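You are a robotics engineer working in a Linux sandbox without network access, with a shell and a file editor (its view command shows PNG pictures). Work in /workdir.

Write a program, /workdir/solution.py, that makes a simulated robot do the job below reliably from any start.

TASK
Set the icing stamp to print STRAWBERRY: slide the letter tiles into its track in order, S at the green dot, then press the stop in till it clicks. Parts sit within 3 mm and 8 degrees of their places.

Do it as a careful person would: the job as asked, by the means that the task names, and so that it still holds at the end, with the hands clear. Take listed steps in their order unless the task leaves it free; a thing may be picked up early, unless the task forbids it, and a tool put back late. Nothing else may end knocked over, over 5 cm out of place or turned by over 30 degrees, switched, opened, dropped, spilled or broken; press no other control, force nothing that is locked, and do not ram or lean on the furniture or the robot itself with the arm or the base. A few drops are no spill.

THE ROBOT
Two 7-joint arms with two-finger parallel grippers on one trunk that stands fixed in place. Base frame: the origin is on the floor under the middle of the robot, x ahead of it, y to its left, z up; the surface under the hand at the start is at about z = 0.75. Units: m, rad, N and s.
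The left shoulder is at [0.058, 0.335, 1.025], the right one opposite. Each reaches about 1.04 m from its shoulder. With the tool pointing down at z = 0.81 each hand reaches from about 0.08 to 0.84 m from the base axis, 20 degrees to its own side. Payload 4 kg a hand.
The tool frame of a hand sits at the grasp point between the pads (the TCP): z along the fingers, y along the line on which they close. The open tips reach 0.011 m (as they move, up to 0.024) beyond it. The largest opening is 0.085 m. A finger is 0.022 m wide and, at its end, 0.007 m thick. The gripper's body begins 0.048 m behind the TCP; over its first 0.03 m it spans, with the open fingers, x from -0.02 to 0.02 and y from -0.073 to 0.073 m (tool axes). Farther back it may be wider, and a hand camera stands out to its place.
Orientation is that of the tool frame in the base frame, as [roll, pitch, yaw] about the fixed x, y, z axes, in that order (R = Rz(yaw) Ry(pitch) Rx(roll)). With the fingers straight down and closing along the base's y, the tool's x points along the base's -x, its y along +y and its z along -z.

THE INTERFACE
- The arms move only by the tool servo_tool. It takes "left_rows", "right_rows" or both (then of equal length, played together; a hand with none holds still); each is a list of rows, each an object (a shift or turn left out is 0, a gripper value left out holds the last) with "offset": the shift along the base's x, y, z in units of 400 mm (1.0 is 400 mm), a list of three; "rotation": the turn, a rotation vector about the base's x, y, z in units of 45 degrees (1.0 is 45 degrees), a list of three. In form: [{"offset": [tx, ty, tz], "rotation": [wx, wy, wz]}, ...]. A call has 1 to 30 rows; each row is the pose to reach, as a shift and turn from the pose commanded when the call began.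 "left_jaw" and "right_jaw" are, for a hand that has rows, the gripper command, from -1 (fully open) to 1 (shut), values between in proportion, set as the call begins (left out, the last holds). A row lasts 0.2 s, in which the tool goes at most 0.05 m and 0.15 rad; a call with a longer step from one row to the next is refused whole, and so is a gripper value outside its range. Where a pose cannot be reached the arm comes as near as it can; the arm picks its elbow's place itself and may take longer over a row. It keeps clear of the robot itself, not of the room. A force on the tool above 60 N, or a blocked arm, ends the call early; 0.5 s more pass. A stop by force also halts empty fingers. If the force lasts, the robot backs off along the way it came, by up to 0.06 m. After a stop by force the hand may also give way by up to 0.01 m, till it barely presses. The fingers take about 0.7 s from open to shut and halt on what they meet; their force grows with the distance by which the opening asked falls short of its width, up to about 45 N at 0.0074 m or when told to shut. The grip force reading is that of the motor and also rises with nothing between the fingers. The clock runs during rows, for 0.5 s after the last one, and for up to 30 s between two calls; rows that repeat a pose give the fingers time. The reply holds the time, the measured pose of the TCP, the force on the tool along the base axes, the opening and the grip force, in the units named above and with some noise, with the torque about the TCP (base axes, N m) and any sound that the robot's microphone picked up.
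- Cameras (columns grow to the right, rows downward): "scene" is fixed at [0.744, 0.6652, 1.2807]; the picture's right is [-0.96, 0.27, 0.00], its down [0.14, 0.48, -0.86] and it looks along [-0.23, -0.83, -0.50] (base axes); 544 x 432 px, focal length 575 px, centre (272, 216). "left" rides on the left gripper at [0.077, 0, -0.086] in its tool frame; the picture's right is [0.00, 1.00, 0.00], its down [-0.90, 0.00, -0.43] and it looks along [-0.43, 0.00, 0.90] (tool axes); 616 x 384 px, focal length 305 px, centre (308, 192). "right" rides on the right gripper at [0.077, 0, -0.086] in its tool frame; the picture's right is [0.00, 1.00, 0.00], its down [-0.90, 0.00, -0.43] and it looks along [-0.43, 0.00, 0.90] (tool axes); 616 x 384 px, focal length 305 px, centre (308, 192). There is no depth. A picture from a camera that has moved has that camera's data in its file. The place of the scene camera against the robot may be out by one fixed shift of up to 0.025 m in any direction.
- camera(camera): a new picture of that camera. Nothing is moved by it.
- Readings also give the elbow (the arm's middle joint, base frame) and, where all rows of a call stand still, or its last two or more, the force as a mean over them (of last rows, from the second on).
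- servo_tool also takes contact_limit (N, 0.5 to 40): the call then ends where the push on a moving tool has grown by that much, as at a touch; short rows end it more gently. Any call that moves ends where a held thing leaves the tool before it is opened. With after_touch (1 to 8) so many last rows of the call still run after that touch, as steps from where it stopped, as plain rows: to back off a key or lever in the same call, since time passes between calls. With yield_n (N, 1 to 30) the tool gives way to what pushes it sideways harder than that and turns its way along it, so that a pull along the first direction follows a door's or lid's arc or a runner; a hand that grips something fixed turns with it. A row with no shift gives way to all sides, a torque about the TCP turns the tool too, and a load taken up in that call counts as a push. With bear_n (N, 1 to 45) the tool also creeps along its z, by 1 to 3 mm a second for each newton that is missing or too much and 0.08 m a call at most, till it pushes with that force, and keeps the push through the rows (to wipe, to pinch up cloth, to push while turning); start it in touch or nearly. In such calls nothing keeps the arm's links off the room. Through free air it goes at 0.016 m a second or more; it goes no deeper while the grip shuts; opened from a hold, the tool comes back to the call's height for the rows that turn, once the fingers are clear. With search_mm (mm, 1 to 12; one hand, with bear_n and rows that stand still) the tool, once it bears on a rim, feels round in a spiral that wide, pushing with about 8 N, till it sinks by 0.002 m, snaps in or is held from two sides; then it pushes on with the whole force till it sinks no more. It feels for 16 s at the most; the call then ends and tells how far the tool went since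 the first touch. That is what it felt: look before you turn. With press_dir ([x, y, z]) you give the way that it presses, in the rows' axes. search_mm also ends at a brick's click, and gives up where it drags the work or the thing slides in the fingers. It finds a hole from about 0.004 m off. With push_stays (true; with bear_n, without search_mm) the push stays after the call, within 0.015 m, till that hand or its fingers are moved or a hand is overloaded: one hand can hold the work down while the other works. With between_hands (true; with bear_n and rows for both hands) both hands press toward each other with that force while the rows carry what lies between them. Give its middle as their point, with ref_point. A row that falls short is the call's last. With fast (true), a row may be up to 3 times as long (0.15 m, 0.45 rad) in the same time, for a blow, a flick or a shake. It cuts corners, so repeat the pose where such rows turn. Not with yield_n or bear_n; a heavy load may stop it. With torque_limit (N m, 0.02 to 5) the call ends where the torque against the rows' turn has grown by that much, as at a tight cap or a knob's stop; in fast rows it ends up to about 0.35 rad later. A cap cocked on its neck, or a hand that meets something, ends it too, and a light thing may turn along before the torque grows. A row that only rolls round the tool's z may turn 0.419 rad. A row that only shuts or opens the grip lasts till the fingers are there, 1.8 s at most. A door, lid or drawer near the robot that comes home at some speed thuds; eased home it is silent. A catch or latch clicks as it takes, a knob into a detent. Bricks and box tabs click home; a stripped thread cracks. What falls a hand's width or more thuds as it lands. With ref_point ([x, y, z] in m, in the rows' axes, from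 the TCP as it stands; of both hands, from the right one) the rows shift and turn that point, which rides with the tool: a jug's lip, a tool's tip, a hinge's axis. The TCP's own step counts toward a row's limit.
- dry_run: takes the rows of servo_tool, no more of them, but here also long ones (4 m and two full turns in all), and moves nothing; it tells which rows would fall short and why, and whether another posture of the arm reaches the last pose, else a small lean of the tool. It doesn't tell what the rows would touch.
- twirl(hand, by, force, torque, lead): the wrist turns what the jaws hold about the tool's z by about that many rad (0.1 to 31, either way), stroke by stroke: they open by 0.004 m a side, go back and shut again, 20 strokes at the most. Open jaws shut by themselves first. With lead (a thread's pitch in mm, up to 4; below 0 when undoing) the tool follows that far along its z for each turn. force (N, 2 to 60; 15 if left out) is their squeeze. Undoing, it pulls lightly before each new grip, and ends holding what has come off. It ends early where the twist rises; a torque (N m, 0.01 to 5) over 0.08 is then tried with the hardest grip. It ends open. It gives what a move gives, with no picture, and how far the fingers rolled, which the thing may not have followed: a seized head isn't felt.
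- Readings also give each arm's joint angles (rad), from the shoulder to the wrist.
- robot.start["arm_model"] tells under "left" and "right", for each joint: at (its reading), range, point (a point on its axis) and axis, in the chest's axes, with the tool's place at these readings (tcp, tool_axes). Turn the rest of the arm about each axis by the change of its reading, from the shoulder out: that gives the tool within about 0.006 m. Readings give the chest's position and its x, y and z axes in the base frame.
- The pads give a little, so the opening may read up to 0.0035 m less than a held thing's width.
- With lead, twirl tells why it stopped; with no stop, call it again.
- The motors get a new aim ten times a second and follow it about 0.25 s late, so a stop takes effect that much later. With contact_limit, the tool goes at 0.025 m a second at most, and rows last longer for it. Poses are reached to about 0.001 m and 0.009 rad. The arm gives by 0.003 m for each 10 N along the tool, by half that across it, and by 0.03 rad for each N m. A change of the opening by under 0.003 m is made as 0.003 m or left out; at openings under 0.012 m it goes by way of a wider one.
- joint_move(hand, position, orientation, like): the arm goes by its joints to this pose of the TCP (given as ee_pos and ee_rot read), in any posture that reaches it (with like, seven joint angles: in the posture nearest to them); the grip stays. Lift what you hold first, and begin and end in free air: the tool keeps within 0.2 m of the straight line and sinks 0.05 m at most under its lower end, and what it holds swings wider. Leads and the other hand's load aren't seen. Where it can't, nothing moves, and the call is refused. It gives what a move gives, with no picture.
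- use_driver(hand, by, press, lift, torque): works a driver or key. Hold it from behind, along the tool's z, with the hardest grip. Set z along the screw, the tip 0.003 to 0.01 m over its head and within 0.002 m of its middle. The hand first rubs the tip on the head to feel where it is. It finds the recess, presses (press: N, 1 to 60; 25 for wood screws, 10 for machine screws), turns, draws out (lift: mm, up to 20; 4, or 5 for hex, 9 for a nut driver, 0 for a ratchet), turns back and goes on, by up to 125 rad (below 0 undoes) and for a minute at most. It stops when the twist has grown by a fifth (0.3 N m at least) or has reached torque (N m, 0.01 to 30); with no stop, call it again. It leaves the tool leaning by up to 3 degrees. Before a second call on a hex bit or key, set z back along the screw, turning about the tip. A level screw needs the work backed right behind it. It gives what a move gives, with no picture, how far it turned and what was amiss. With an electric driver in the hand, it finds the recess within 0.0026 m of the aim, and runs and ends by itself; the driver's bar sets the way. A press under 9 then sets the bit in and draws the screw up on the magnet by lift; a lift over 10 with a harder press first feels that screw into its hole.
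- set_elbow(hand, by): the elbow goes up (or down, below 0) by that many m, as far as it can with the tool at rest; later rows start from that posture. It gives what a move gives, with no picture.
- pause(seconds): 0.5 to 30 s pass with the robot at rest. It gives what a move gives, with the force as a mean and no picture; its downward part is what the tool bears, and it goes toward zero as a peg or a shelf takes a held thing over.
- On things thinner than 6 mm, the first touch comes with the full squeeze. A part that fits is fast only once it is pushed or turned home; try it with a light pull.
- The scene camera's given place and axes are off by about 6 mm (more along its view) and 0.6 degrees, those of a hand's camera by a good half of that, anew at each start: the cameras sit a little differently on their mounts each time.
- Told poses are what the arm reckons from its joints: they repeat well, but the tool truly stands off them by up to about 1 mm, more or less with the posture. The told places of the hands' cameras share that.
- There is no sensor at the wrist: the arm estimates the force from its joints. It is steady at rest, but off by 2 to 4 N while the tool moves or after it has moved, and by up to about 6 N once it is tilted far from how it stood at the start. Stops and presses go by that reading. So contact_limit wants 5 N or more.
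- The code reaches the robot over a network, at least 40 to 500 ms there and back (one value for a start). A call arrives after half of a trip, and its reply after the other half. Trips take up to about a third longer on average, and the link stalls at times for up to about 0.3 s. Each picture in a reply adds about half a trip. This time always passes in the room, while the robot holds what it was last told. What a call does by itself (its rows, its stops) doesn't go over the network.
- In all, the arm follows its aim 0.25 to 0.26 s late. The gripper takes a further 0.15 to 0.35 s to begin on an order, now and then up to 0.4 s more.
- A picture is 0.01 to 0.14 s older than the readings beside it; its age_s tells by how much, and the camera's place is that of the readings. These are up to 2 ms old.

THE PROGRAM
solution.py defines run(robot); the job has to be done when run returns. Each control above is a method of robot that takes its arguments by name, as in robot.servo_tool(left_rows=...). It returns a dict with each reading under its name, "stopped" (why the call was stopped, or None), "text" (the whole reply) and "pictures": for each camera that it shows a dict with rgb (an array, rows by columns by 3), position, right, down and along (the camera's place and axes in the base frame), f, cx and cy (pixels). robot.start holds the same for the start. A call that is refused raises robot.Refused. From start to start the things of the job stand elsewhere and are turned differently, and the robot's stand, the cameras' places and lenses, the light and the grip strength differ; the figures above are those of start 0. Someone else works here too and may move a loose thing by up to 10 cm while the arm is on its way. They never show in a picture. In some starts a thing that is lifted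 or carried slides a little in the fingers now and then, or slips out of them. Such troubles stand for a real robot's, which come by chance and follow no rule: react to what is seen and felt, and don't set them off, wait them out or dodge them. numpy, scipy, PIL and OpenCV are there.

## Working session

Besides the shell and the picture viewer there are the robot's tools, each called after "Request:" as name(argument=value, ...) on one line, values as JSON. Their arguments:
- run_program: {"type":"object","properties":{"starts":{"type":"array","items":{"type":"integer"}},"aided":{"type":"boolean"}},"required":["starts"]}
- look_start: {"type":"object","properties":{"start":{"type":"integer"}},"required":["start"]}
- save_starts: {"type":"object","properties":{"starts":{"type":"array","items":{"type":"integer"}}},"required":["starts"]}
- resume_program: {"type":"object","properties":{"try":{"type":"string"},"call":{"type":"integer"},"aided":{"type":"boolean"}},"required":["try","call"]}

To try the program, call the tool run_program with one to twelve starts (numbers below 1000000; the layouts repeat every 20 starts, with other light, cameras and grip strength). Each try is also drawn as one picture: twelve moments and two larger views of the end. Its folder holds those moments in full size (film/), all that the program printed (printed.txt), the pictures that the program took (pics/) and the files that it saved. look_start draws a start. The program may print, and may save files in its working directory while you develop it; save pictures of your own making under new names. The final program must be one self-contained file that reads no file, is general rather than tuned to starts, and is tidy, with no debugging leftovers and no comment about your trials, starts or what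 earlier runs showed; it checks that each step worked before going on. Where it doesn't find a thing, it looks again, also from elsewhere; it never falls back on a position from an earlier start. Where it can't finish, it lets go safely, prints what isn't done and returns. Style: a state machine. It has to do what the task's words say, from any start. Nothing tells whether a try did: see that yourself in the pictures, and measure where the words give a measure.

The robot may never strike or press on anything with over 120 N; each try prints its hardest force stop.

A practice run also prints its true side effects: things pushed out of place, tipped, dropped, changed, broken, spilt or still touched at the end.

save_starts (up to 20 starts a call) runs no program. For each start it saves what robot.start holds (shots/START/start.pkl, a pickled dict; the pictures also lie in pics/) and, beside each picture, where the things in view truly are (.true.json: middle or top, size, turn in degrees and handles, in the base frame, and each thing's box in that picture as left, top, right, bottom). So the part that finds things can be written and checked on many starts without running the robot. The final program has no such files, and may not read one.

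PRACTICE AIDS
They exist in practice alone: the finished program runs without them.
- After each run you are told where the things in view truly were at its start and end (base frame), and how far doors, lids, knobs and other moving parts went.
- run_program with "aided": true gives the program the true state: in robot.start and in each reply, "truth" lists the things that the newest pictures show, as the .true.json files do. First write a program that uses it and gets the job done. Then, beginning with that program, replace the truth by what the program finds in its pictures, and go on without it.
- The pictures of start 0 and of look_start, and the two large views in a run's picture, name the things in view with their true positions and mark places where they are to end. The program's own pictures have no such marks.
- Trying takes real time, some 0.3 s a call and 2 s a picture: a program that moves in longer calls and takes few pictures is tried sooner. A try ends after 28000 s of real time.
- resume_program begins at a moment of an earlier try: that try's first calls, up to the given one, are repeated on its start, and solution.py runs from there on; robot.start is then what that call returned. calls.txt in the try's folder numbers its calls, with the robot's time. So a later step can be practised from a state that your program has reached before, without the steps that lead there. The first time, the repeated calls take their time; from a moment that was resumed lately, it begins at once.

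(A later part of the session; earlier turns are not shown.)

Request:
run_program(starts=[12,20,21,22,23,25,26,27,28,29,30,31], aided=true)

```text
start 12: the program ran to its end; ended at 711 s after 424 calls; force stops 0; side effects: none; picture: runs/012_start12/film.png
truly, at the start (base frame, m): icing stamp middle [0.687, -0.013, 0.767], turned -89.0 degrees; letter s tile middle [0.634, -0.025, 0.762], turned -90.0 degrees; letter t tile middle [0.59, 0.023, 0.762], turned -40.0 degrees; letter r tile middle [0.611, -0.172, 0.762], turned 130.0 degrees; letter a tile middle [0.748, -0.058, 0.762], turned -102.0 degrees; letter w tile middle [0.553, -0.084, 0.762], turned 162.0 degrees; letter b tile middle [0.541, 0.051, 0.762], turned 26.0 degrees; letter e tile middle [0.616, -0.084, 0.762], turned -66.0 degrees; letter r tile middle [0.535, -0.03, 0.762], turned 94.0 degrees; letter r tile middle [0.741, 0.003, 0.762], turned -98.0 degrees; letter y tile middle [0.534, -0.195, 0.762], turned -19.0 degrees; end stop middle [0.559, -0.135, 0.76], turned 99.0 degrees; icing scraper middle [0.658, 0.2, 0.756], turned -82.0 degrees; strawberry middle [0.691, 0.457, 0.767], turned 172.0 degrees; strawberry middle [0.66, 0.502, 0.77], turned -80.0 degrees; strawberry puree jug middle [0.835, 0.365, 0.8], turned -30.0 degrees
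truly, at the end (base frame, m): icing stamp middle [0.687, -0.013, 0.767], turned -89.0 degrees; letter s tile middle [0.688, -0.111, 0.782], turned -86.0 degrees; letter t tile middle [0.688, -0.091, 0.782], turned -86.0 degrees; letter r tile middle [0.687, 0.028, 0.782], turned -87.0 degrees; letter a tile middle [0.687, -0.051, 0.782], turned -86.0 degrees; letter w tile middle [0.687, -0.031, 0.782], turned -86.0 degrees; letter b tile middle [0.687, -0.011, 0.782], turned -86.0 degrees; letter e tile middle [0.687, 0.009, 0.782], turned -86.0 degrees; letter r tile middle [0.688, -0.071, 0.782], turned -86.0 degrees; letter r tile middle [0.686, 0.048, 0.782], turned -87.0 degrees; letter y tile middle [0.686, 0.069, 0.782], turned -88.0 degrees; end stop middle [0.686, 0.092, 0.781], turned 91.0 degrees
truly, parts that move: front carrier clip turns from 0 (shut) to 168 (open) degrees: 166 at the start, 166 to 166 on the way, 166 at the end
Setback with the W: it has slipped out of the fingers
Setback with the W: it has slipped out of the fingers
Done: the track reads STRAWBERRY from the green dot, and the stop has clicked.
clock 711.0 pics 89

start 20: the program ran to its end; ended at 492 s after 318 calls; force stops 0; side effects: none; picture: runs/012_start20/film.png
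truly, at the start (base frame, m): icing stamp middle [0.727, 0.084, 0.767], turned -98.0 degrees; letter s tile middle [0.655, 0.073, 0.762], turned -91.0 degrees; letter t tile middle [0.537, 0.12, 0.762], turned -79.0 degrees; letter r tile middle [0.581, -0.08, 0.762], turned 15.0 degrees; letter a tile middle [0.633, 0.179, 0.762], turned -84.0 degrees; letter w tile middle [0.554, 0.021, 0.762], turned -45.0 degrees; letter b tile middle [0.546, 0.167, 0.762], turned 118.0 degrees; letter e tile middle [0.635, -0.012, 0.762], turned -54.0 degrees; letter r tile middle [0.565, 0.073, 0.762], turned -96.0 degrees; letter r tile middle [0.653, 0.131, 0.762], turned 32.0 degrees; letter y tile middle [0.651, -0.09, 0.762], turned -85.0 degrees; end stop middle [0.585, -0.141, 0.76], turned 63.0 degrees; icing scraper middle [0.657, 0.3, 0.756], turned -82.0 degrees; icing spatula middle [0.859, -0.095, 0.764], turned 2.0 degrees; strawberry middle [0.691, 0.557, 0.767], turned 172.0 degrees; strawberry middle [0.66, 0.602, 0.77], turned -80.0 degrees
truly, at the end (base frame, m): icing stamp middle [0.727, 0.084, 0.767], turned -98.0 degrees; letter s tile middle [0.713, -0.013, 0.782], turned -95.0 degrees; letter t tile middle [0.716, 0.006, 0.782], turned -95.0 degrees; letter r tile middle [0.736, 0.144, 0.782], turned -95.0 degrees; letter a tile middle [0.722, 0.046, 0.782], turned -95.0 degrees; letter w tile middle [0.725, 0.065, 0.782], turned -95.0 degrees; letter b tile middle [0.728, 0.085, 0.782], turned -95.0 degrees; letter e tile middle [0.73, 0.105, 0.782], turned -95.0 degrees; letter r tile middle [0.733, 0.125, 0.782], turned -95.0 degrees; letter r tile middle [0.719, 0.026, 0.782], turned -95.0 degrees; letter y tile middle [0.739, 0.164, 0.782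], turned -95.0 degrees; end stop middle [0.743, 0.188, 0.781], turned 82.0 degrees; icing scraper middle [0.657, 0.3, 0.756], turned -82.0 degrees
truly, parts that move: front carrier clip turns from 0 (shut) to 168 (open) degrees: 166 at the start, 166 to 166 on the way, 166 at the end
Done: the track reads STRAWBERRY from the green dot, and the stop has clicked.
clock 491.7 pics 60

start 21: the program ran to its end; ended at 469 s after 320 calls; force stops 0; side effects: none; picture: runs/012_start21/film.png
truly, at the start (base frame, m): icing stamp middle [0.756, -0.079, 0.767], turned -94.0 degrees; letter s tile middle [0.692, -0.087, 0.762], turned -83.0 degrees; letter t tile middle [0.587, -0.049, 0.762], turned -93.0 degrees; letter r tile middle [0.682, -0.169, 0.762], turned -93.0 degrees; letter a tile middle [0.69, 0.024, 0.762], turned -69.0 degrees; letter w tile middle [0.588, -0.115, 0.762], turned -82.0 degrees; letter b tile middle [0.614, 0.021, 0.762], turned 142.0 degrees; letter e tile middle [0.684, -0.131, 0.762], turned -89.0 degrees; letter r tile middle [0.636, -0.109, 0.762], turned -71.0 degrees; letter r tile middle [0.635, -0.069, 0.762], turned -89.0 degrees; letter y tile middle [0.586, -0.176, 0.762], turned 76.0 degrees; end stop middle [0.667, -0.267, 0.76], turned 32.0 degrees
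truly, at the end (base frame, m): icing stamp middle [0.756, -0.08, 0.767], turned -94.0 degrees; letter s tile middle [0.749, -0.178, 0.782], turned -92.0 degrees; letter t tile middle [0.75, -0.158, 0.782], turned -91.0 degrees; letter r tile middle [0.761, -0.019, 0.782], turned -91.0 degrees; letter a tile middle [0.753, -0.118, 0.782], turned -91.0 degrees; letter w tile middle [0.755, -0.098, 0.782], turned -91.0 degrees; letter b tile middle [0.756, -0.079, 0.782], turned -91.0 degrees; letter e tile middle [0.758, -0.059, 0.782], turned -91.0 degrees; letter r tile middle [0.759, -0.039, 0.782], turned -91.0 degrees; letter r tile middle [0.752, -0.138, 0.782], turned -91.0 degrees; letter y tile middle [0.762, 0.001, 0.782], turned -92.0 degrees; end stop middle [0.764, 0.026, 0.781], turned 85.0 degrees
truly, parts that move: turntable platter turns from 0 (shut) to 360 (open) degrees: 0 at the start, 0 to 0 on the way, 0 at the end
Done: the track reads STRAWBERRY from the green dot, and the stop has clicked.
clock 469.1 pics 60

start 22: the program ran to its end; ended at 481 s after 320 calls; force stops 0; side effects: none; picture: runs/012_start22/film.png
truly, at the start (base frame, m): icing stamp middle [0.664, 0.121, 0.767], turned -88.0 degrees; letter s tile middle [0.572, 0.118, 0.762], turned 110.0 degrees; letter t tile middle [0.607, 0.236, 0.762], turned -96.0 degrees; letter r tile middle [0.53, 0.058, 0.762], turned -179.0 degrees; letter a tile middle [0.545, 0.219, 0.762], turned -16.0 degrees; letter w tile middle [0.484, 0.014, 0.762], turned 45.0 degrees; letter b tile middle [0.523, 0.314, 0.762], turned -120.0 degrees; letter e tile middle [0.596, 0.026, 0.762], turned -72.0 degrees; letter r tile middle [0.502, 0.118, 0.762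], turned 58.0 degrees; letter r tile middle [0.583, 0.177, 0.762], turned -88.0 degrees; letter y tile middle [0.597, -0.078, 0.762], turned -100.0 degrees; end stop middle [0.534, -0.029, 0.76], turned -68.0 degrees; strawberry middle [0.641, 0.607, 0.767], turned 172.0 degrees; strawberry middle [0.61, 0.652, 0.77], turned -80.0 degrees; icing scraper middle [0.608, 0.35, 0.756], turned -82.0 degrees; strawberry middle [0.686, 0.632, 0.772], turned 70.0 degrees
truly, at the end (base frame, m): icing stamp middle [0.665, 0.121, 0.767], turned -88.0 degrees; letter s tile middle [0.667, 0.023, 0.782], turned -86.0 degrees; letter t tile middle [0.667, 0.043, 0.782], turned -86.0 degrees; letter r tile middle [0.666, 0.063, 0.782], turned -86.0 degrees; letter a tile middle [0.666, 0.082, 0.782], turned -86.0 degrees; letter w tile middle [0.665, 0.102, 0.782], turned -86.0 degrees; letter b tile middle [0.665, 0.122, 0.782], turned -86.0 degrees; letter e tile middle [0.664, 0.142, 0.782], turned -86.0 degrees; letter r tile middle [0.663, 0.182, 0.782], turned -86.0 degrees; letter r tile middle [0.664, 0.162, 0.782], turned -86.0 degrees; letter y tile middle [0.663, 0.202, 0.782], turned -86.0 degrees; end stop middle [0.662, 0.227, 0.781], turned 2.0 degrees; strawberry middle [0.641, 0.607, 0.767], turned 172.0 degrees; side plate middle [0.65, 0.65, 0.76], turned -90.0 degrees; icing scraper middle [0.608, 0.35, 0.756], turned -82.0 degrees; strawberry puree jug middle [0.785, 0.515, 0.8], turned -30.0 degrees
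truly, parts that move: front carrier clip turns from 0 (shut) to 168 (open) degrees: 166 at the start, 166 to 166 on the way, 166 at the end; turntable platter turns from 0 (shut) to 360 (open) degrees: 0 at the start, 0 to 0 on the way, 0 at the end
Done: the track reads STRAWBERRY from the green dot, and the stop has clicked.
clock 481.2 pics 60

start 23: the program ran to its end; ended at 492 s after 327 calls; force stops 0; side effects: none; picture: runs/012_start23/film.png
truly, at the start (base frame, m): icing stamp middle [0.739, -0.066, 0.767], turned -84.0 degrees; letter s tile middle [0.664, -0.182, 0.762], turned -64.0 degrees; letter t tile middle [0.622, -0.083, 0.762], turned -67.0 degrees; letter r tile middle [0.605, -0.244, 0.762], turned 24.0 degrees; letter a tile middle [0.657, 0.03, 0.762], turned 136.0 degrees; letter w tile middle [0.566, -0.131, 0.762], turned 139.0 degrees; letter b tile middle [0.557, 0.014, 0.762], turned -102.0 degrees; letter e tile middle [0.623, -0.13, 0.762], turned -71.0 degrees; letter r tile middle [0.534, -0.057, 0.762], turned -174.0 degrees; letter r tile middle [0.642, -0.018, 0.762], turned -105.0 degrees; letter y tile middle [0.562, -0.183, 0.762], turned 146.0 degrees; end stop middle [0.549, -0.263, 0.76], turned 135.0 degrees; icing spatula middle [0.859, -0.245, 0.764], turned 2.0 degrees; icing scraper middle [0.658, 0.15, 0.756], turned -82.0 degrees
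truly, at the end (base frame, m): icing stamp middle [0.74, -0.064, 0.767], turned -84.0 degrees; letter s tile middle [0.75, -0.162, 0.782], turned -82.0 degrees; letter t tile middle [0.748, -0.143, 0.782], turned -82.0 degrees; letter r tile middle [0.746, -0.123, 0.782], turned -82.0 degrees; letter a tile middle [0.744, -0.103, 0.782], turned -82.0 degrees; letter w tile middle [0.742, -0.083, 0.782], turned -82.0 degrees; letter b tile middle [0.74, -0.063, 0.782], turned -82.0 degrees; letter e tile middle [0.738, -0.043, 0.782], turned -82.0 degrees; letter r tile middle [0.735, -0.004, 0.782], turned -82.0 degrees; letter r tile middle [0.737, -0.024, 0.782], turned -82.0 degrees; letter y tile middle [0.733, 0.016, 0.782], turned -82.0 degrees; end stop middle [0.73, 0.041, 0.781], turned 96.0 degrees
truly, parts that move: front carrier clip turns from 0 (shut) to 168 (open) degrees: 166 at the start, 166 to 166 on the way, 166 at the end
Done: the track reads STRAWBERRY from the green dot, and the stop has clicked.
clock 492.3 pics 61

start 25: the program ran to its end; ended at 1112 s after 673 calls; force stops 0; side effects: none; picture: runs/012_start25/film.png
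truly, at the start (base frame, m): icing stamp middle [0.765, -0.027, 0.767], turned 77.0 degrees; letter s tile middle [0.665, -0.029, 0.762], turned -76.0 degrees; letter t tile middle [0.539, 0.0, 0.762], turned 136.0 degrees; letter r tile middle [0.58, -0.125, 0.762], turned -99.0 degrees; letter a tile middle [0.617, 0.085, 0.762], turned 146.0 degrees; letter w tile middle [0.595, -0.064, 0.762], turned -68.0 degrees; letter b tile middle [0.57, 0.148, 0.762], turned -11.0 degrees; letter e tile middle [0.662, -0.078, 0.762], turned -111.0 degrees; letter r tile middle [0.545, -0.07, 0.762], turned -92.0 degrees; letter r tile middle [0.67, 0.046, 0.762], turned -88.0 degrees; letter y tile middle [0.53, -0.141, 0.762], turned -16.0 degrees; end stop middle [0.541, -0.231, 0.76], turned 28.0 degrees; icing spatula middle [0.859, -0.195, 0.764], turned 2.0 degrees; icing scraper middle [0.658, 0.2, 0.756], turned -82.0 degrees
truly, at the end (base frame, m): icing stamp middle [0.765, -0.027, 0.767], turned 77.0 degrees; letter s tile middle [0.787, 0.069, 0.782], turned 76.0 degrees; letter t tile middle [0.783, 0.05, 0.782], turned 76.0 degrees; letter r tile middle [0.752, -0.086, 0.782], turned 76.0 degrees; letter a tile middle [0.774, 0.011, 0.782], turned 76.0 degrees; letter w tile middle [0.77, -0.009, 0.782], turned 76.0 degrees; letter b tile middle [0.765, -0.028, 0.782], turned 76.0 degrees; letter e tile middle [0.761, -0.047, 0.782], turned 76.0 degrees; letter r tile middle [0.757, -0.067, 0.782], turned 76.0 degrees; letter r tile middle [0.779, 0.03, 0.782], turned 76.0 degrees; letter y tile middle [0.748, -0.106, 0.782], turned 76.0 degrees; end stop middle [0.742, -0.13, 0.781], turned 77.0 degrees
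truly, parts that move: front carrier clip turns from 0 (shut) to 168 (open) degrees: 166 at the start, 166 to 166 on the way, 166 at the end
Setback with the A: it has slipped out of the fingers
Setback with the R: it does not slide along the track
Setback with the R: it does not slide along the track
Setback with the Y: it does not slide along the track
Setback with the Y: it does not slide along the track
Done: the track reads STRAWBERRY from the green dot, and the stop has clicked.
clock 1112.1 pics 116

start 26: the program ran to its end; ended at 478 s after 281 calls; force stops 0; side effects: none; picture: runs/012_start26/film.png
truly, at the start (base frame, m): icing stamp middle [0.783, -0.024, 0.767], turned -58.0 degrees; letter s tile middle [0.648, -0.023, 0.762], turned -84.0 degrees; letter t tile middle [0.59, 0.046, 0.762], turned -38.0 degrees; letter r tile middle [0.648, -0.152, 0.762], turned -100.0 degrees; letter a tile middle [0.63, 0.097, 0.762], turned -78.0 degrees; letter w tile middle [0.543, -0.078, 0.762], turned -125.0 degrees; letter b tile middle [0.534, 0.052, 0.762], turned -14.0 degrees; letter e tile middle [0.653, -0.091, 0.762], turned -94.0 degrees; letter r tile middle [0.579, -0.027, 0.762], turned -83.0 degrees; letter r tile middle [0.659, 0.035, 0.762], turned -80.0 degrees; letter y tile middle [0.57, -0.144, 0.762], turned -114.0 degrees; end stop middle [0.608, -0.228, 0.76], turned 107.0 degrees; icing scraper middle [0.658, 0.2, 0.756], turned -82.0 degrees; icing spatula middle [0.859, -0.195, 0.764], turned 2.0 degrees
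truly, at the end (base frame, m): icing stamp middle [0.782, -0.024, 0.767], turned -57.0 degrees; letter s tile middle [0.835, -0.106, 0.782], turned -54.0 degrees; letter t tile middle [0.824, -0.089, 0.782], turned -54.0 degrees; letter r tile middle [0.749, 0.028, 0.782], turned -54.0 degrees; letter a tile middle [0.803, -0.056, 0.782], turned -54.0 degrees; letter w tile middle [0.792, -0.039, 0.782], turned -54.0 degrees; letter b tile middle [0.781, -0.022, 0.782], turned -54.0 degrees; letter e tile middle [0.771, -0.005, 0.782], turned -54.0 degrees; letter r tile middle [0.76, 0.011, 0.782], turned -54.0 degrees; letter r tile middle [0.814, -0.072, 0.782], turned -54.0 degrees; letter y tile middle [0.738, 0.045, 0.782], turned -55.0 degrees; end stop middle [0.725, 0.065, 0.781], turned 123.0 degrees
truly, parts that move: front carrier clip turns from 0 (shut) to 168 (open) degrees: 166 at the start, 166 to 166 on the way, 166 at the end
Done: the track reads STRAWBERRY from the green dot, and the stop has clicked.
clock 477.5 pics 55

start 27: the program ran to its end; ended at 469 s after 340 calls; force stops 0; side effects: none; picture: runs/012_start27/film.png
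truly, at the start (base frame, m): icing stamp middle [0.785, 0.025, 0.767], turned -96.0 degrees; letter s tile middle [0.639, 0.017, 0.762], turned -91.0 degrees; letter t tile middle [0.615, 0.104, 0.762], turned -20.0 degrees; letter r tile middle [0.657, -0.067, 0.762], turned -123.0 degrees; letter a tile middle [0.708, 0.138, 0.762], turned 169.0 degrees; letter w tile middle [0.599, -0.053, 0.762], turned -99.0 degrees; letter b tile middle [0.598, 0.183, 0.762], turned 105.0 degrees; letter e tile middle [0.679, -0.003, 0.762], turned -5.0 degrees; letter r tile middle [0.715, -0.054, 0.762], turned 122.0 degrees; letter r tile middle [0.719, 0.074, 0.762], turned -106.0 degrees; letter y tile middle [0.61, -0.104, 0.762], turned -173.0 degrees; end stop middle [0.676, -0.117, 0.76], turned 34.0 degrees; icing scraper middle [0.708, 0.25, 0.756], turned -82.0 degrees; strawberry middle [0.741, 0.507, 0.767], turned 172.0 degrees
truly, at the end (base frame, m): icing stamp middle [0.785, 0.025, 0.767], turned -96.0 degrees; letter s tile middle [0.775, -0.072, 0.782], turned -93.0 degrees; letter t tile middle [0.777, -0.052, 0.782], turned -93.0 degrees; letter r tile middle [0.789, 0.067, 0.782], turned -93.0 degrees; letter a tile middle [0.781, -0.013, 0.782], turned -93.0 degrees; letter w tile middle [0.783, 0.007, 0.782], turned -93.0 degrees; letter b tile middle [0.785, 0.027, 0.782], turned -93.0 degrees; letter e tile middle [0.787, 0.047, 0.782], turned -93.0 degrees; letter r tile middle [0.791, 0.087, 0.782], turned -93.0 degrees; letter r tile middle [0.779, -0.032, 0.782], turned -93.0 degrees; letter y tile middle [0.793, 0.106, 0.782], turned -93.0 degrees; end stop middle [0.796, 0.13, 0.781], turned 84.0 degrees
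truly, parts that move: front carrier clip turns from 0 (shut) to 168 (open) degrees: 166 at the start, 166 to 166 on the way, 166 at the end
Done: the track reads STRAWBERRY from the green dot, and the stop has clicked.
clock 469.0 pics 62

start 28: the program ran to its end; ended at 534 s after 382 calls; force stops 0; side effects: none; picture: runs/012_start28/film.png
truly, at the start (base frame, m): icing stamp middle [0.749, -0.029, 0.767], turned -93.0 degrees; letter s tile middle [0.69, 0.069, 0.762], turned -92.0 degrees; letter t tile middle [0.552, 0.045, 0.762], turned 153.0 degrees; letter r tile middle [0.681, -0.087, 0.762], turned -54.0 degrees; letter a tile middle [0.566, 0.096, 0.762], turned 176.0 degrees; letter w tile middle [0.577, -0.085, 0.762], turned -92.0 degrees; letter b tile middle [0.536, 0.152, 0.762], turned -10.0 degrees; letter e tile middle [0.636, -0.15, 0.762], turned 165.0 degrees; letter r tile middle [0.533, -0.066, 0.762], turned -86.0 degrees; letter r tile middle [0.63, 0.047, 0.762], turned -91.0 degrees; letter y tile middle [0.669, 0.006, 0.762], turned -108.0 degrees; end stop middle [0.607, -0.216, 0.76], turned -74.0 degrees; icing scraper middle [0.658, 0.2, 0.756], turned -82.0 degrees; icing spatula middle [0.859, -0.195, 0.764], turned 2.0 degrees; strawberry middle [0.691, 0.457, 0.767], turned 172.0 degrees; strawberry middle [0.66, 0.502, 0.77], turned -80.0 degrees
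truly, at the end (base frame, m): icing stamp middle [0.749, -0.028, 0.767], turned -93.0 degrees; letter s tile middle [0.745, -0.125, 0.782], turned -90.0 degrees; letter t tile middle [0.746, -0.106, 0.782], turned -90.0 degrees; letter r tile middle [0.753, 0.034, 0.782], turned -90.0 degrees; letter a tile middle [0.748, -0.066, 0.782], turned -90.0 degrees; letter w tile middle [0.749, -0.046, 0.782], turned -90.0 degrees; letter b tile middle [0.75, -0.026, 0.782], turned -90.0 degrees; letter e tile middle [0.751, -0.006, 0.782], turned -90.0 degrees; letter r tile middle [0.752, 0.014, 0.782], turned -90.0 degrees; letter r tile middle [0.747, -0.086, 0.782], turned -90.0 degrees; letter y tile middle [0.754, 0.054, 0.782], turned -91.0 degrees; end stop middle [0.755, 0.077, 0.781], turned -3.0 degrees
truly, parts that move: front carrier clip turns from 0 (shut) to 168 (open) degrees: 166 at the start, 166 to 166 on the way, 166 at the end
Setback with the R: it does not slide along the track
Setback with the Y: it does not slide along the track
Done: the track reads STRAWBERRY from the green dot, and the stop has clicked.
clock 533.5 pics 68

start 29: the program ran to its end; ended at 495 s after 325 calls; force stops 0; side effects: none; picture: runs/012_start29/film.png
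truly, at the start (base frame, m): icing stamp middle [0.732, 0.131, 0.767], turned -104.0 degrees; letter s tile middle [0.641, 0.115, 0.762], turned -83.0 degrees; letter t tile middle [0.532, 0.267, 0.762], turned 153.0 degrees; letter r tile middle [0.598, -0.026, 0.762], turned 133.0 degrees; letter a tile middle [0.592, 0.214, 0.762], turned -90.0 degrees; letter w tile middle [0.535, 0.057, 0.762], turned -87.0 degrees; letter b tile middle [0.639, 0.22, 0.762], turned 158.0 degrees; letter e tile middle [0.57, 0.125, 0.762], turned -88.0 degrees; letter r tile middle [0.611, 0.032, 0.762], turned 87.0 degrees; letter r tile middle [0.599, 0.168, 0.762], turned -71.0 degrees; letter y tile middle [0.648, -0.03, 0.762], turned 90.0 degrees; end stop middle [0.532, -0.056, 0.76], turned -178.0 degrees; icing scraper middle [0.658, 0.35, 0.756], turned -82.0 degrees; strawberry middle [0.691, 0.607, 0.767], turned 172.0 degrees; strawberry middle [0.66, 0.652, 0.77], turned -80.0 degrees; strawberry puree jug middle [0.835, 0.515, 0.8], turned -30.0 degrees
truly, at the end (base frame, m): icing stamp middle [0.734, 0.131, 0.767], turned -104.0 degrees; letter s tile middle [0.71, 0.035, 0.782], turned -102.0 degrees; letter t tile middle [0.715, 0.054, 0.782], turned -102.0 degrees; letter r tile middle [0.749, 0.189, 0.782], turned -102.0 degrees; letter a tile middle [0.725, 0.093, 0.782], turned -102.0 degrees; letter w tile middle [0.73, 0.112, 0.782], turned -102.0 degrees; letter b tile middle [0.734, 0.132, 0.782], turned -102.0 degrees; letter e tile middle [0.739, 0.151, 0.782], turned -102.0 degrees; letter r tile middle [0.72, 0.074, 0.782], turned -102.0 degrees; letter r tile middle [0.744, 0.17, 0.782], turned -102.0 degrees; letter y tile middle [0.754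, 0.209, 0.782], turned -102.0 degrees; end stop middle [0.76, 0.233, 0.781], turned 166.0 degrees; icing scraper middle [0.658, 0.35, 0.756], turned -82.0 degrees
truly, parts that move: front carrier clip turns from 0 (shut) to 168 (open) degrees: 166 at the start, 166 to 166 on the way, 166 at the end
Setback with the R: the fingers did not close on it
Done: the track reads STRAWBERRY from the green dot, and the stop has clicked.
clock 494.5 pics 63

start 30: the program ran to its end; ended at 443 s after 310 calls; force stops 0; side effects: none; picture: runs/012_start30/film.png
truly, at the start (base frame, m): icing stamp middle [0.734, -0.029, 0.767], turned -106.0 degrees; letter s tile middle [0.546, -0.03, 0.762], turned -56.0 degrees; letter t tile middle [0.61, 0.05, 0.762], turned -153.0 degrees; letter r tile middle [0.575, -0.152, 0.762], turned -113.0 degrees; letter a tile middle [0.618, 0.095, 0.762], turned -105.0 degrees; letter w tile middle [0.483, -0.052, 0.762], turned -16.0 degrees; letter b tile middle [0.514, 0.157, 0.762], turned 30.0 degrees; letter e tile middle [0.642, -0.113, 0.762], turned -57.0 degrees; letter r tile middle [0.535, -0.076, 0.762], turned -63.0 degrees; letter r tile middle [0.633, -0.008, 0.762], turned 115.0 degrees; letter y tile middle [0.492, -0.123, 0.762], turned -113.0 degrees; end stop middle [0.488, -0.178, 0.76], turned -61.0 degrees; icing scraper middle [0.608, 0.2, 0.756], turned -82.0 degrees; icing spatula middle [0.809, -0.195, 0.764], turned 2.0 degrees; front carrier clip middle [0.811, 0.11, 0.82], turned to 166.0 degrees (shut 0.0, open 168.0); strawberry middle [0.641, 0.457, 0.767], turned 172.0 degrees
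truly, at the end (base frame, m): icing stamp middle [0.735, -0.029, 0.767], turned -106.0 degrees; letter s tile middle [0.707, -0.123, 0.782], turned -104.0 degrees; letter t tile middle [0.713, -0.104, 0.782], turned -103.0 degrees; letter r tile middle [0.752, 0.03, 0.782], turned -104.0 degrees; letter a tile middle [0.724, -0.066, 0.782], turned -103.0 degrees; letter w tile middle [0.729, -0.047, 0.782], turned -103.0 degrees; letter b tile middle [0.735, -0.028, 0.782], turned -103.0 degrees; letter e tile middle [0.741, -0.009, 0.782], turned -103.0 degrees; letter r tile middle [0.746, 0.011, 0.782], turned -103.0 degrees; letter r tile middle [0.718, -0.085, 0.782], turned -103.0 degrees; letter y tile middle [0.758, 0.049, 0.782], turned -104.0 degrees; end stop middle [0.764, 0.072, 0.781], turned -16.0 degrees; side plate middle [0.65, 0.5, 0.76], turned -90.0 degrees
truly, parts that move: front carrier clip turns from 0 (shut) to 168 (open) degrees: 166 at the start, 166 to 166 on the way, 166 at the end
The stop has clicked, but only STRWBERRY of STRAWBERRY can be read in the track.
clock 442.6 pics 59

start 31: the program ran to its end; ended at 994 s after 725 calls; force stops 1, the hardest at 60 N; side effects: none; picture: runs/012_start31/film.png
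truly, at the start (base frame, m): icing stamp middle [0.809, 0.089, 0.767], turned -95.0 degrees; letter s tile middle [0.678, 0.072, 0.762], turned -86.0 degrees; letter t tile middle [0.637, 0.129, 0.762], turned -64.0 degrees; letter r tile middle [0.693, -0.077, 0.762], turned 162.0 degrees; letter a tile middle [0.594, 0.084, 0.762], turned -96.0 degrees; letter w tile middle [0.612, 0.041, 0.762], turned -96.0 degrees; letter b tile middle [0.618, 0.175, 0.762], turned -122.0 degrees; letter e tile middle [0.681, 0.023, 0.762], turned -102.0 degrees; letter r tile middle [0.735, 0.148, 0.762], turned -97.0 degrees; letter r tile middle [0.733, 0.194, 0.762], turned -95.0 degrees; letter y tile middle [0.736, 0.071, 0.762], turned -127.0 degrees; end stop middle [0.593, -0.039, 0.76], turned 32.0 degrees; icing scraper middle [0.708, 0.3, 0.756], turned -82.0 degrees; strawberry middle [0.71, 0.602, 0.77], turned -80.0 degrees; side plate middle [0.75, 0.6, 0.76], turned -90.0 degrees; strawberry puree jug middle [0.885, 0.465, 0.8], turned -30.0 degrees
truly, at the end (base frame, m): icing stamp middle [0.849, 0.063, 0.767], turned -119.0 degrees; letter s tile middle [0.801, -0.023, 0.782], turned -119.0 degrees; letter t tile middle [0.811, -0.006, 0.782], turned -119.0 degrees; letter r tile middle [0.869, 0.098, 0.782], turned -119.0 degrees; letter a tile middle [0.83, 0.029, 0.782], turned -119.0 degrees; letter w tile middle [0.84, 0.046, 0.782], turned -119.0 degrees; letter b tile middle [0.849, 0.064, 0.782], turned -119.0 degrees; letter e tile middle [0.859, 0.081, 0.782], turned -119.0 degrees; letter r tile middle [0.821, 0.012, 0.782], turned -119.0 degrees; letter r tile middle [0.879, 0.116, 0.782], turned -119.0 degrees; letter y tile middle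 [0.888, 0.133, 0.782], turned -119.0 degrees; end stop middle [0.9, 0.156, 0.784], turned -29.0 degrees; side plate middle [0.75, 0.6, 0.76], turned -90.0 degrees
truly, parts that move: front carrier clip turns from 0 (shut) to 168 (open) degrees: 166 at the start, 140.8 to 168 on the way, 167.6 at the end; turntable platter turns from 0 (shut) to 360 (open) degrees: 0 at the start, 0 to 0 on the way, 0 at the end
.
Setback with the stop: it is caught out of reach
The stop has not clicked; it is taken out again.
Setback with the stop: it is caught out of reach
The stop has not clicked; it is taken out again.
Setback with the stop: it is caught out of reach
The stop has not clicked; it is taken out again.
Setback with the stop: it is caught out of reach
The stop has not clicked; it is taken out again.
Setback with the stop: it is caught out of reach
The stop has not clicked; it is taken out again.
Setback with the stop: it is caught out of reach
The stop has not clicked; it is taken out again.
Setback with the stop: it is caught out of reach
The stop has not clicked; it is taken out again.
Setback with the stop: it is caught out of reach
The stop has not clicked; it is taken out again.
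Setback with the stop: it is caught out of reach
The stop has not clicked; it is taken out again.
Setback with the stop: it is caught out of reach
The stop has not clicked; it is taken out again.
Setback with the stop: it is caught out of reach
The stop has not clicked; it is taken out again.
Setback with the stop: it is caught out of reach
The stop has not clicked; it is taken out again.
Setback with the stop: it is caught out of reach
The stop has not clicked; it is taken out again.
Setback with the stop: it is caught out of reach
The stop has not clicked; it is taken out again.
Setback with the stop: it is caught out of reach
The stop has not clicked; it is taken out again.
Setback with the stop: it is caught out of reach
The stop has not clicked; it is taken out again.
Setback with the stop: it is caught out of reach
The stop has not clicked; it is taken out again.
Setback with the stop: it is caught out of reach
The stop has not clicked; it is taken out again.
Setback with the stop: it is caught out of reach
The stop has not clicked; it is taken out again.
Setback with the stop: it is caught out of reach
The stop has not clicked; it is taken out again.
Setback with the stop: it is caught out of reach
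The stop has not clicked; it is taken out again.
Setback with the stop: it is caught out of reach
The stop has not clicked; it is taken out again.
Setback with the stop: it is caught out of reach
The stop has not clicked; it is taken out again.
Setback with the stop: it is caught out of reach
The stop has not clicked; it is taken out again.
Setback with the stop: it is caught out of reach
Not done: the track holds STRAWBERRY of STRAWBERRY, and the stop is not in.
clock 994.4 pics 132
```

```bash
cd /workdir; grep -v " pic " runs/012_start31/trace.txt | cut -c1-230 | head -170 | grep -v -E "choose $|inspect $|check_row $|insert_tile $"; head -8 runs/012_start31/printed.txt
```

```text
   0.0 survey 
   6.4   parked right from [ 0.26  0.36 -0.42  1.27  0.14  1.54  2.49]
  40.0   parked left from [ 0.83  0.97  0.3   1.07  0.21  1.21 -1.83]
  56.6   parked right from [ 0.07  0.89 -0.6   1.41  0.31  0.58  0.48]
  69.7   marks 0.038 0.0 {-1: np.float32(0.038024765), 1: 0.0}
  71.7 grip S upright [677.37  72.46] yaw 274 left h 0.07 t 0.45 cost 0.2/0.2
  77.5   width 0.0 [679.14  72.39 766.96]
  79.5 SETBACK the fingers did not close on it at [679.24  72.39 767.06] [  30.3  -126.03   17.06] j=[0.618, 0.885, 0.185, 1.492, 0.267, 0.407, -0.822] stopped=None
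  79.5 recover 
  82.3   row []
  84.6   row []
  88.5 search 
 101.4   marks 0.0283 0.0 {-1: np.float32(0.028319323), 1: 0.0}
 103.8 grip S upright [677.75 170.64] yaw 280 left h 0.18 t 0.45 cost 0.2/0.2
 109.6   width 20.0 [680.01 170.38 767.26]
 113.6   held 0.92 -0.37 -0.58 -0.65 0.45
 117.1   lowered [-106.91    3.34   38.21] [-0.9, -1.8, 0.3]
 122.1   slid [-67.62   5.25  39.21] [-2.8, -2.0, 0.1]
 125.1   row [('S', ([-70.1,   0.4]), 0)]
 127.1 grip T upright [636.85 129.46] yaw 297 left h 0.46 t 0.45 cost 0.3/0.3
 132.7   width 20.0 [638.32 130.11 767.44]
 137.2   held 0.92 -0.53 -0.92 -1.09 2.18
 140.5   lowered [-107.35    2.81   37.96] [-1.2, -0.6, 1.3]
 145.2   slid [-67.59   4.37  39.06] [-1.1, -1.5, 1.4]
 148.0   row [('S', ([-33.9,   0.7]), 3), ('T', ([-69.9,   0.3]), 0)]
 149.8 grip R upright [734.83 149.45] yaw 263 left h -0.12 t 0.45 cost 0.1/0.1
 155.5   width 20.0 [736.79 149.24 767.56]
 159.4   held 0.93 -0.65 -0.1 -1.14 2.41
 163.1   lowered [-107.2     3.17   43.88] [-1.6, -3.2, 0.2]
 165.7   lowered [-107.91    4.08   44.61] [-1.5, -2.3, 0.1]
 168.1   lowered [-106.91    1.66   38.56] [-0.2, -1.5, 1.9]
 173.2   slid [-67.92   3.71  38.46] [-0.8, -1.7, -0.3]
 175.8   row [('S', ([-13.6,   0.6]), 3), ('T', ([-33.8,   0.6]), 3), ('R', ([-69.4,   0.7]), 0)]
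 178.3 grip A upright [593.81  84.62] yaw 264 left h -0.10 t 0.45 cost 0.0/0.0
 184.1   width 20.0 [596.12  84.11 767.26]
 189.1   held 0.95 -0.72 -0.51 -0.38 -0.24
 192.4   lowered [-107.58    2.68   38.24] [-0.9, -1.1, -0.3]
 197.2   slid [-67.64   4.1   38.14] [-1.3, -1.5, -1.0]
 199.9   row [('T', ([-13.5,   0.5]), 3), ('R', ([-33.4,   0.6]), 4), ('A', ([-69.4,   0.5]), 0)]
 202.3 grip W upright [611.66  41.92] yaw 265 left h -0.09 t 0.45 cost 0.1/0.1
 209.6   width 20.0 [613.78  42.75 767.14]
 215.6   held 0.92 -0.75 -0.13 -1.65 0.56
 219.5   lowered [-107.19    3.01   44.05] [-3.8, -2.5, 5.5]
 223.1   lowered [-107.66    3.77   43.75] [-2.0, -1.5, 0.3]
 225.5   lowered [-107.36   -0.11   37.86] [-1.4, -1.2, 1.0]
 230.6   slid [-68.28   1.85  38.36] [-0.5, -1.5, -0.2]
 234.0   row [('R', ([-14. ,   0.5]), 4), ('A', ([-33.9,   0.6]), 3), ('W', ([-69.9,   0.4]), -1)]
 237.9 grip B upright [617.93 175.79] yaw 238 left h -0.56 t 0.45 cost 0.2/0.2
 246.1   width 20.0 [619.72 175.   767.54]
 250.6   held 0.86 -0.67 -0.14 0.15 0.55
 254.7   lowered [-107.61    1.55   39.08] [-1.3, -0.9, 0.6]
 259.9   slid [-68.45   3.63  39.58] [-1.6, -2.1, -0.4]
 263.7   row [('A', ([-15.1,   0.7]), 3), ('W', ([-35. ,   0.6]), 4), ('B', ([-70.4,   0.4]), 0)]
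 268.8   parked left from [ 0.14  0.87 -0.11  1.33  0.29  0.51 -0.34]
 280.6   parked right from [-0.02  1.04 -0.66  1.19  0.23  0.8   0.93]
 285.0 grip E upright [680.67  23.41] yaw 258 left h -0.21 t 0.45 cost 0.0/0.0
 291.7   width 20.0 [682.06  22.98 767.16]
 296.8   held 0.8 -0.5 -0.05 -0.7 0.52
 300.7   lowered [-107.7     2.77   39.08] [-1.7, -1.7, 0.9]
 305.9   slid [-67.74   4.25  38.98] [-1.0, -2.3, -1.0]
 309.3   row [('W', ([-14.3,   0.7]), 3), ('B', ([-34.4,   0.7]), 3), ('E', ([-69.9,   1. ]), 0)]
 313.0 grip R upright [691.82 -76.12] yaw 162 left h -0.31 t 0.45 cost 0.0/3.7 -> [ 0.68 -0.05] h 0.39 c 0.3
 319.8   width 18.0 [693.11 -76.57 767.28]
 319.8 put_down 
 327.2   down [677.03 -49.19 767.46] [676.85 -49.24 767.3 ] [-0.8, -3.1, 0.2] 18.0
 333.3 grip R upright [675.78 -48.37] yaw 202 left h -1.18 t 0.45 cost 0.3/0.3
 339.1   width 20.0 [676.26 -50.62 767.24]
 344.7   held 0.88 -0.63 0.53 0.59 3.5
 347.9   lowered [-107.11    1.58   38.03] [-2.0, -2.0, 1.7]
 352.8   slid [-68.18   3.43  38.23] [-1.5, -1.8, -0.1]
 355.6   row [('B', ([-14.2,   0.6]), 3), ('E', ([-33.9,   0.7]), 3), ('R', ([-69.9,   0.5]), 0)]
 358.9 grip R upright [733.4  194.97] yaw 265 left h -0.09 t 0.45 cost 0.1/0.1
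 366.5   width 20.0 [735.3  195.01 767.6 ]
 370.0   held 0.92 -0.73 -0.49 -0.57 2.26
 373.1   lowered [-107.69    2.51   37.98] [-1.1, -2.3, 0.6]
 377.8   slid [-76.25   4.5   38.08] [-1.4, -2.0, -0.7]
 380.7   row [('E', ([-22.4,   0.6]), 3), ('R', ([-42.6,   0.6]), 3), ('R', ([-78.7,   0.5]), 0)]
 387.4   pushed [-78.56   9.25  38.48] [-0.9, -1.2, 0.8]
 390.4   row [('E', ([-21.6,   0.6]), 3), ('R', ([-41.7,   0.6]), 3), ('R', ([-61.7,   0.5]), 3)]
 394.1 grip Y upright [735.38  71.45] yaw 233 left h -0.64 t 0.45 cost 0.1/0.1
 401.2   width 20.0 [736.83  70.   767.08]
 405.4   held 0.92 -0.66 0.19 0.01 0.54
 408.6   lowered [-107.3     1.37   37.96] [-2.0, 0.0, 1.3]
 412.7   slid [-95.98   3.87  38.27] [-2.5, -0.9, 1.1]
 415.5   row [('R', ([-42. ,   0.6]), 3), ('R', ([-62. ,   0.6]), 3), ('Y', ([-98.5,   0.4]), 0)]
 422.7   pushed [-98.66   8.91  39.61] [-2.0, -1.3, 0.7]
 426.0   row [('R', ([-42.2,   0.7]), 3), ('R', ([-62.1,   0.6]), 3), ('Y', ([-82.9,   0.4]), 3)]
 431.8   pushed [-98.45   8.98  39.1 ] [-1.0, -0.4, -0.7]
 435.0   row [('R', ([-42.2,   0.6]), 3), ('R', ([-62.1,   0.6]), 3), ('Y', ([-82.5,   0.4]), 3)]
 440.6   pushed [-98.31   9.26  39.51] [-1.1, -1.9, -0.3]
 443.8   row [('R', ([-42.1,   0.5]), 3), ('R', ([-62.1,   0.5]), 3), ('Y', ([-82.5,   0.4]), 3)]
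 449.3   pushed [-98.17   8.79  39.48] [-1.9, -2.2, 0.3]
 453.1   row [('R', ([-42.4,   0.6]), 3), ('R', ([-62.4,   0.5]), 3), ('Y', ([-82.3,   0.5]), 3)]
 459.5   pushed [-98.5    8.89  39.23] [-1.5, -1.6, -0.3]
 460.3 SETBACK it does not slide along the track at [821.76 193.83 789.94] [-102.37    8.99   39.94] j=[-0.166, 1.086, -0.506, 1.11, 0.232, 0.552, -0.152] stopped=None
 460.3 recover 
 462.5   row [('R', ([-41.8,   0.6]), 3), ('R', ([-61.7,   0.6]), 3), ('Y', ([-81.7,   0.5]), 3)]
 465.4 grip stop upright [592.22 -38.42] yaw 33 left h -1.00 t 0.45 cost 0.2/0.2
 473.7   width 26.0 [593.27 -40.72 768.26]
 473.7 insert_stop 
 477.7 SETBACK it has slipped out of the fingers at [704.66 113.99 820.86] [ -13.2  -101.65   70.86] j=[0.077, 0.82, -0.38, 1.485, 0.496, 0.459, -0.271] stopped=stopped in row 9 (left hand): the held thing left the tool; the comma
 477.7 recover 
 477.7 press 
 478.9 search 
 487.5   examined tile upright [806.76 -94.22 750.  ] 94.57 0.23
 496.3   examined stop on its side [647.57 168.71 750.  ] 136.54 1.0
 498.1 grip stop on its side [647.24 168.76] yaw 137 left h -0.75 t 0.45 cost 0.1/3.8 -> [0.6  0.18] h 0.64 c 0.3
 505.0   width 26.0 [647.32 168.62 760.66]
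 505.0 put_down 
 513.7   down [600.17 174.72 763.3 ] [600. 175. 763.] [-1.6, -2.4, 0.0] 26.0
 518.3 grip stop on its side [600.19 176.91] yaw 216 left h 0.63 t -0.44 cost 0.3/0.7 -> [0.6  0.18] h 0.70 c 1.1
Setback with the S: the fingers did not close on it
Setback with the Y: it does not slide along the track
Setback with the stop: it has slipped out of the fingers
The stop has not clicked; it is taken out again.
Setback with the stop: it has slipped out of the fingers
The stop has not clicked; it is taken out again.
Setback with the stop: it has slipped out of the fingers
The stop has not clicked; it is taken out again.
```

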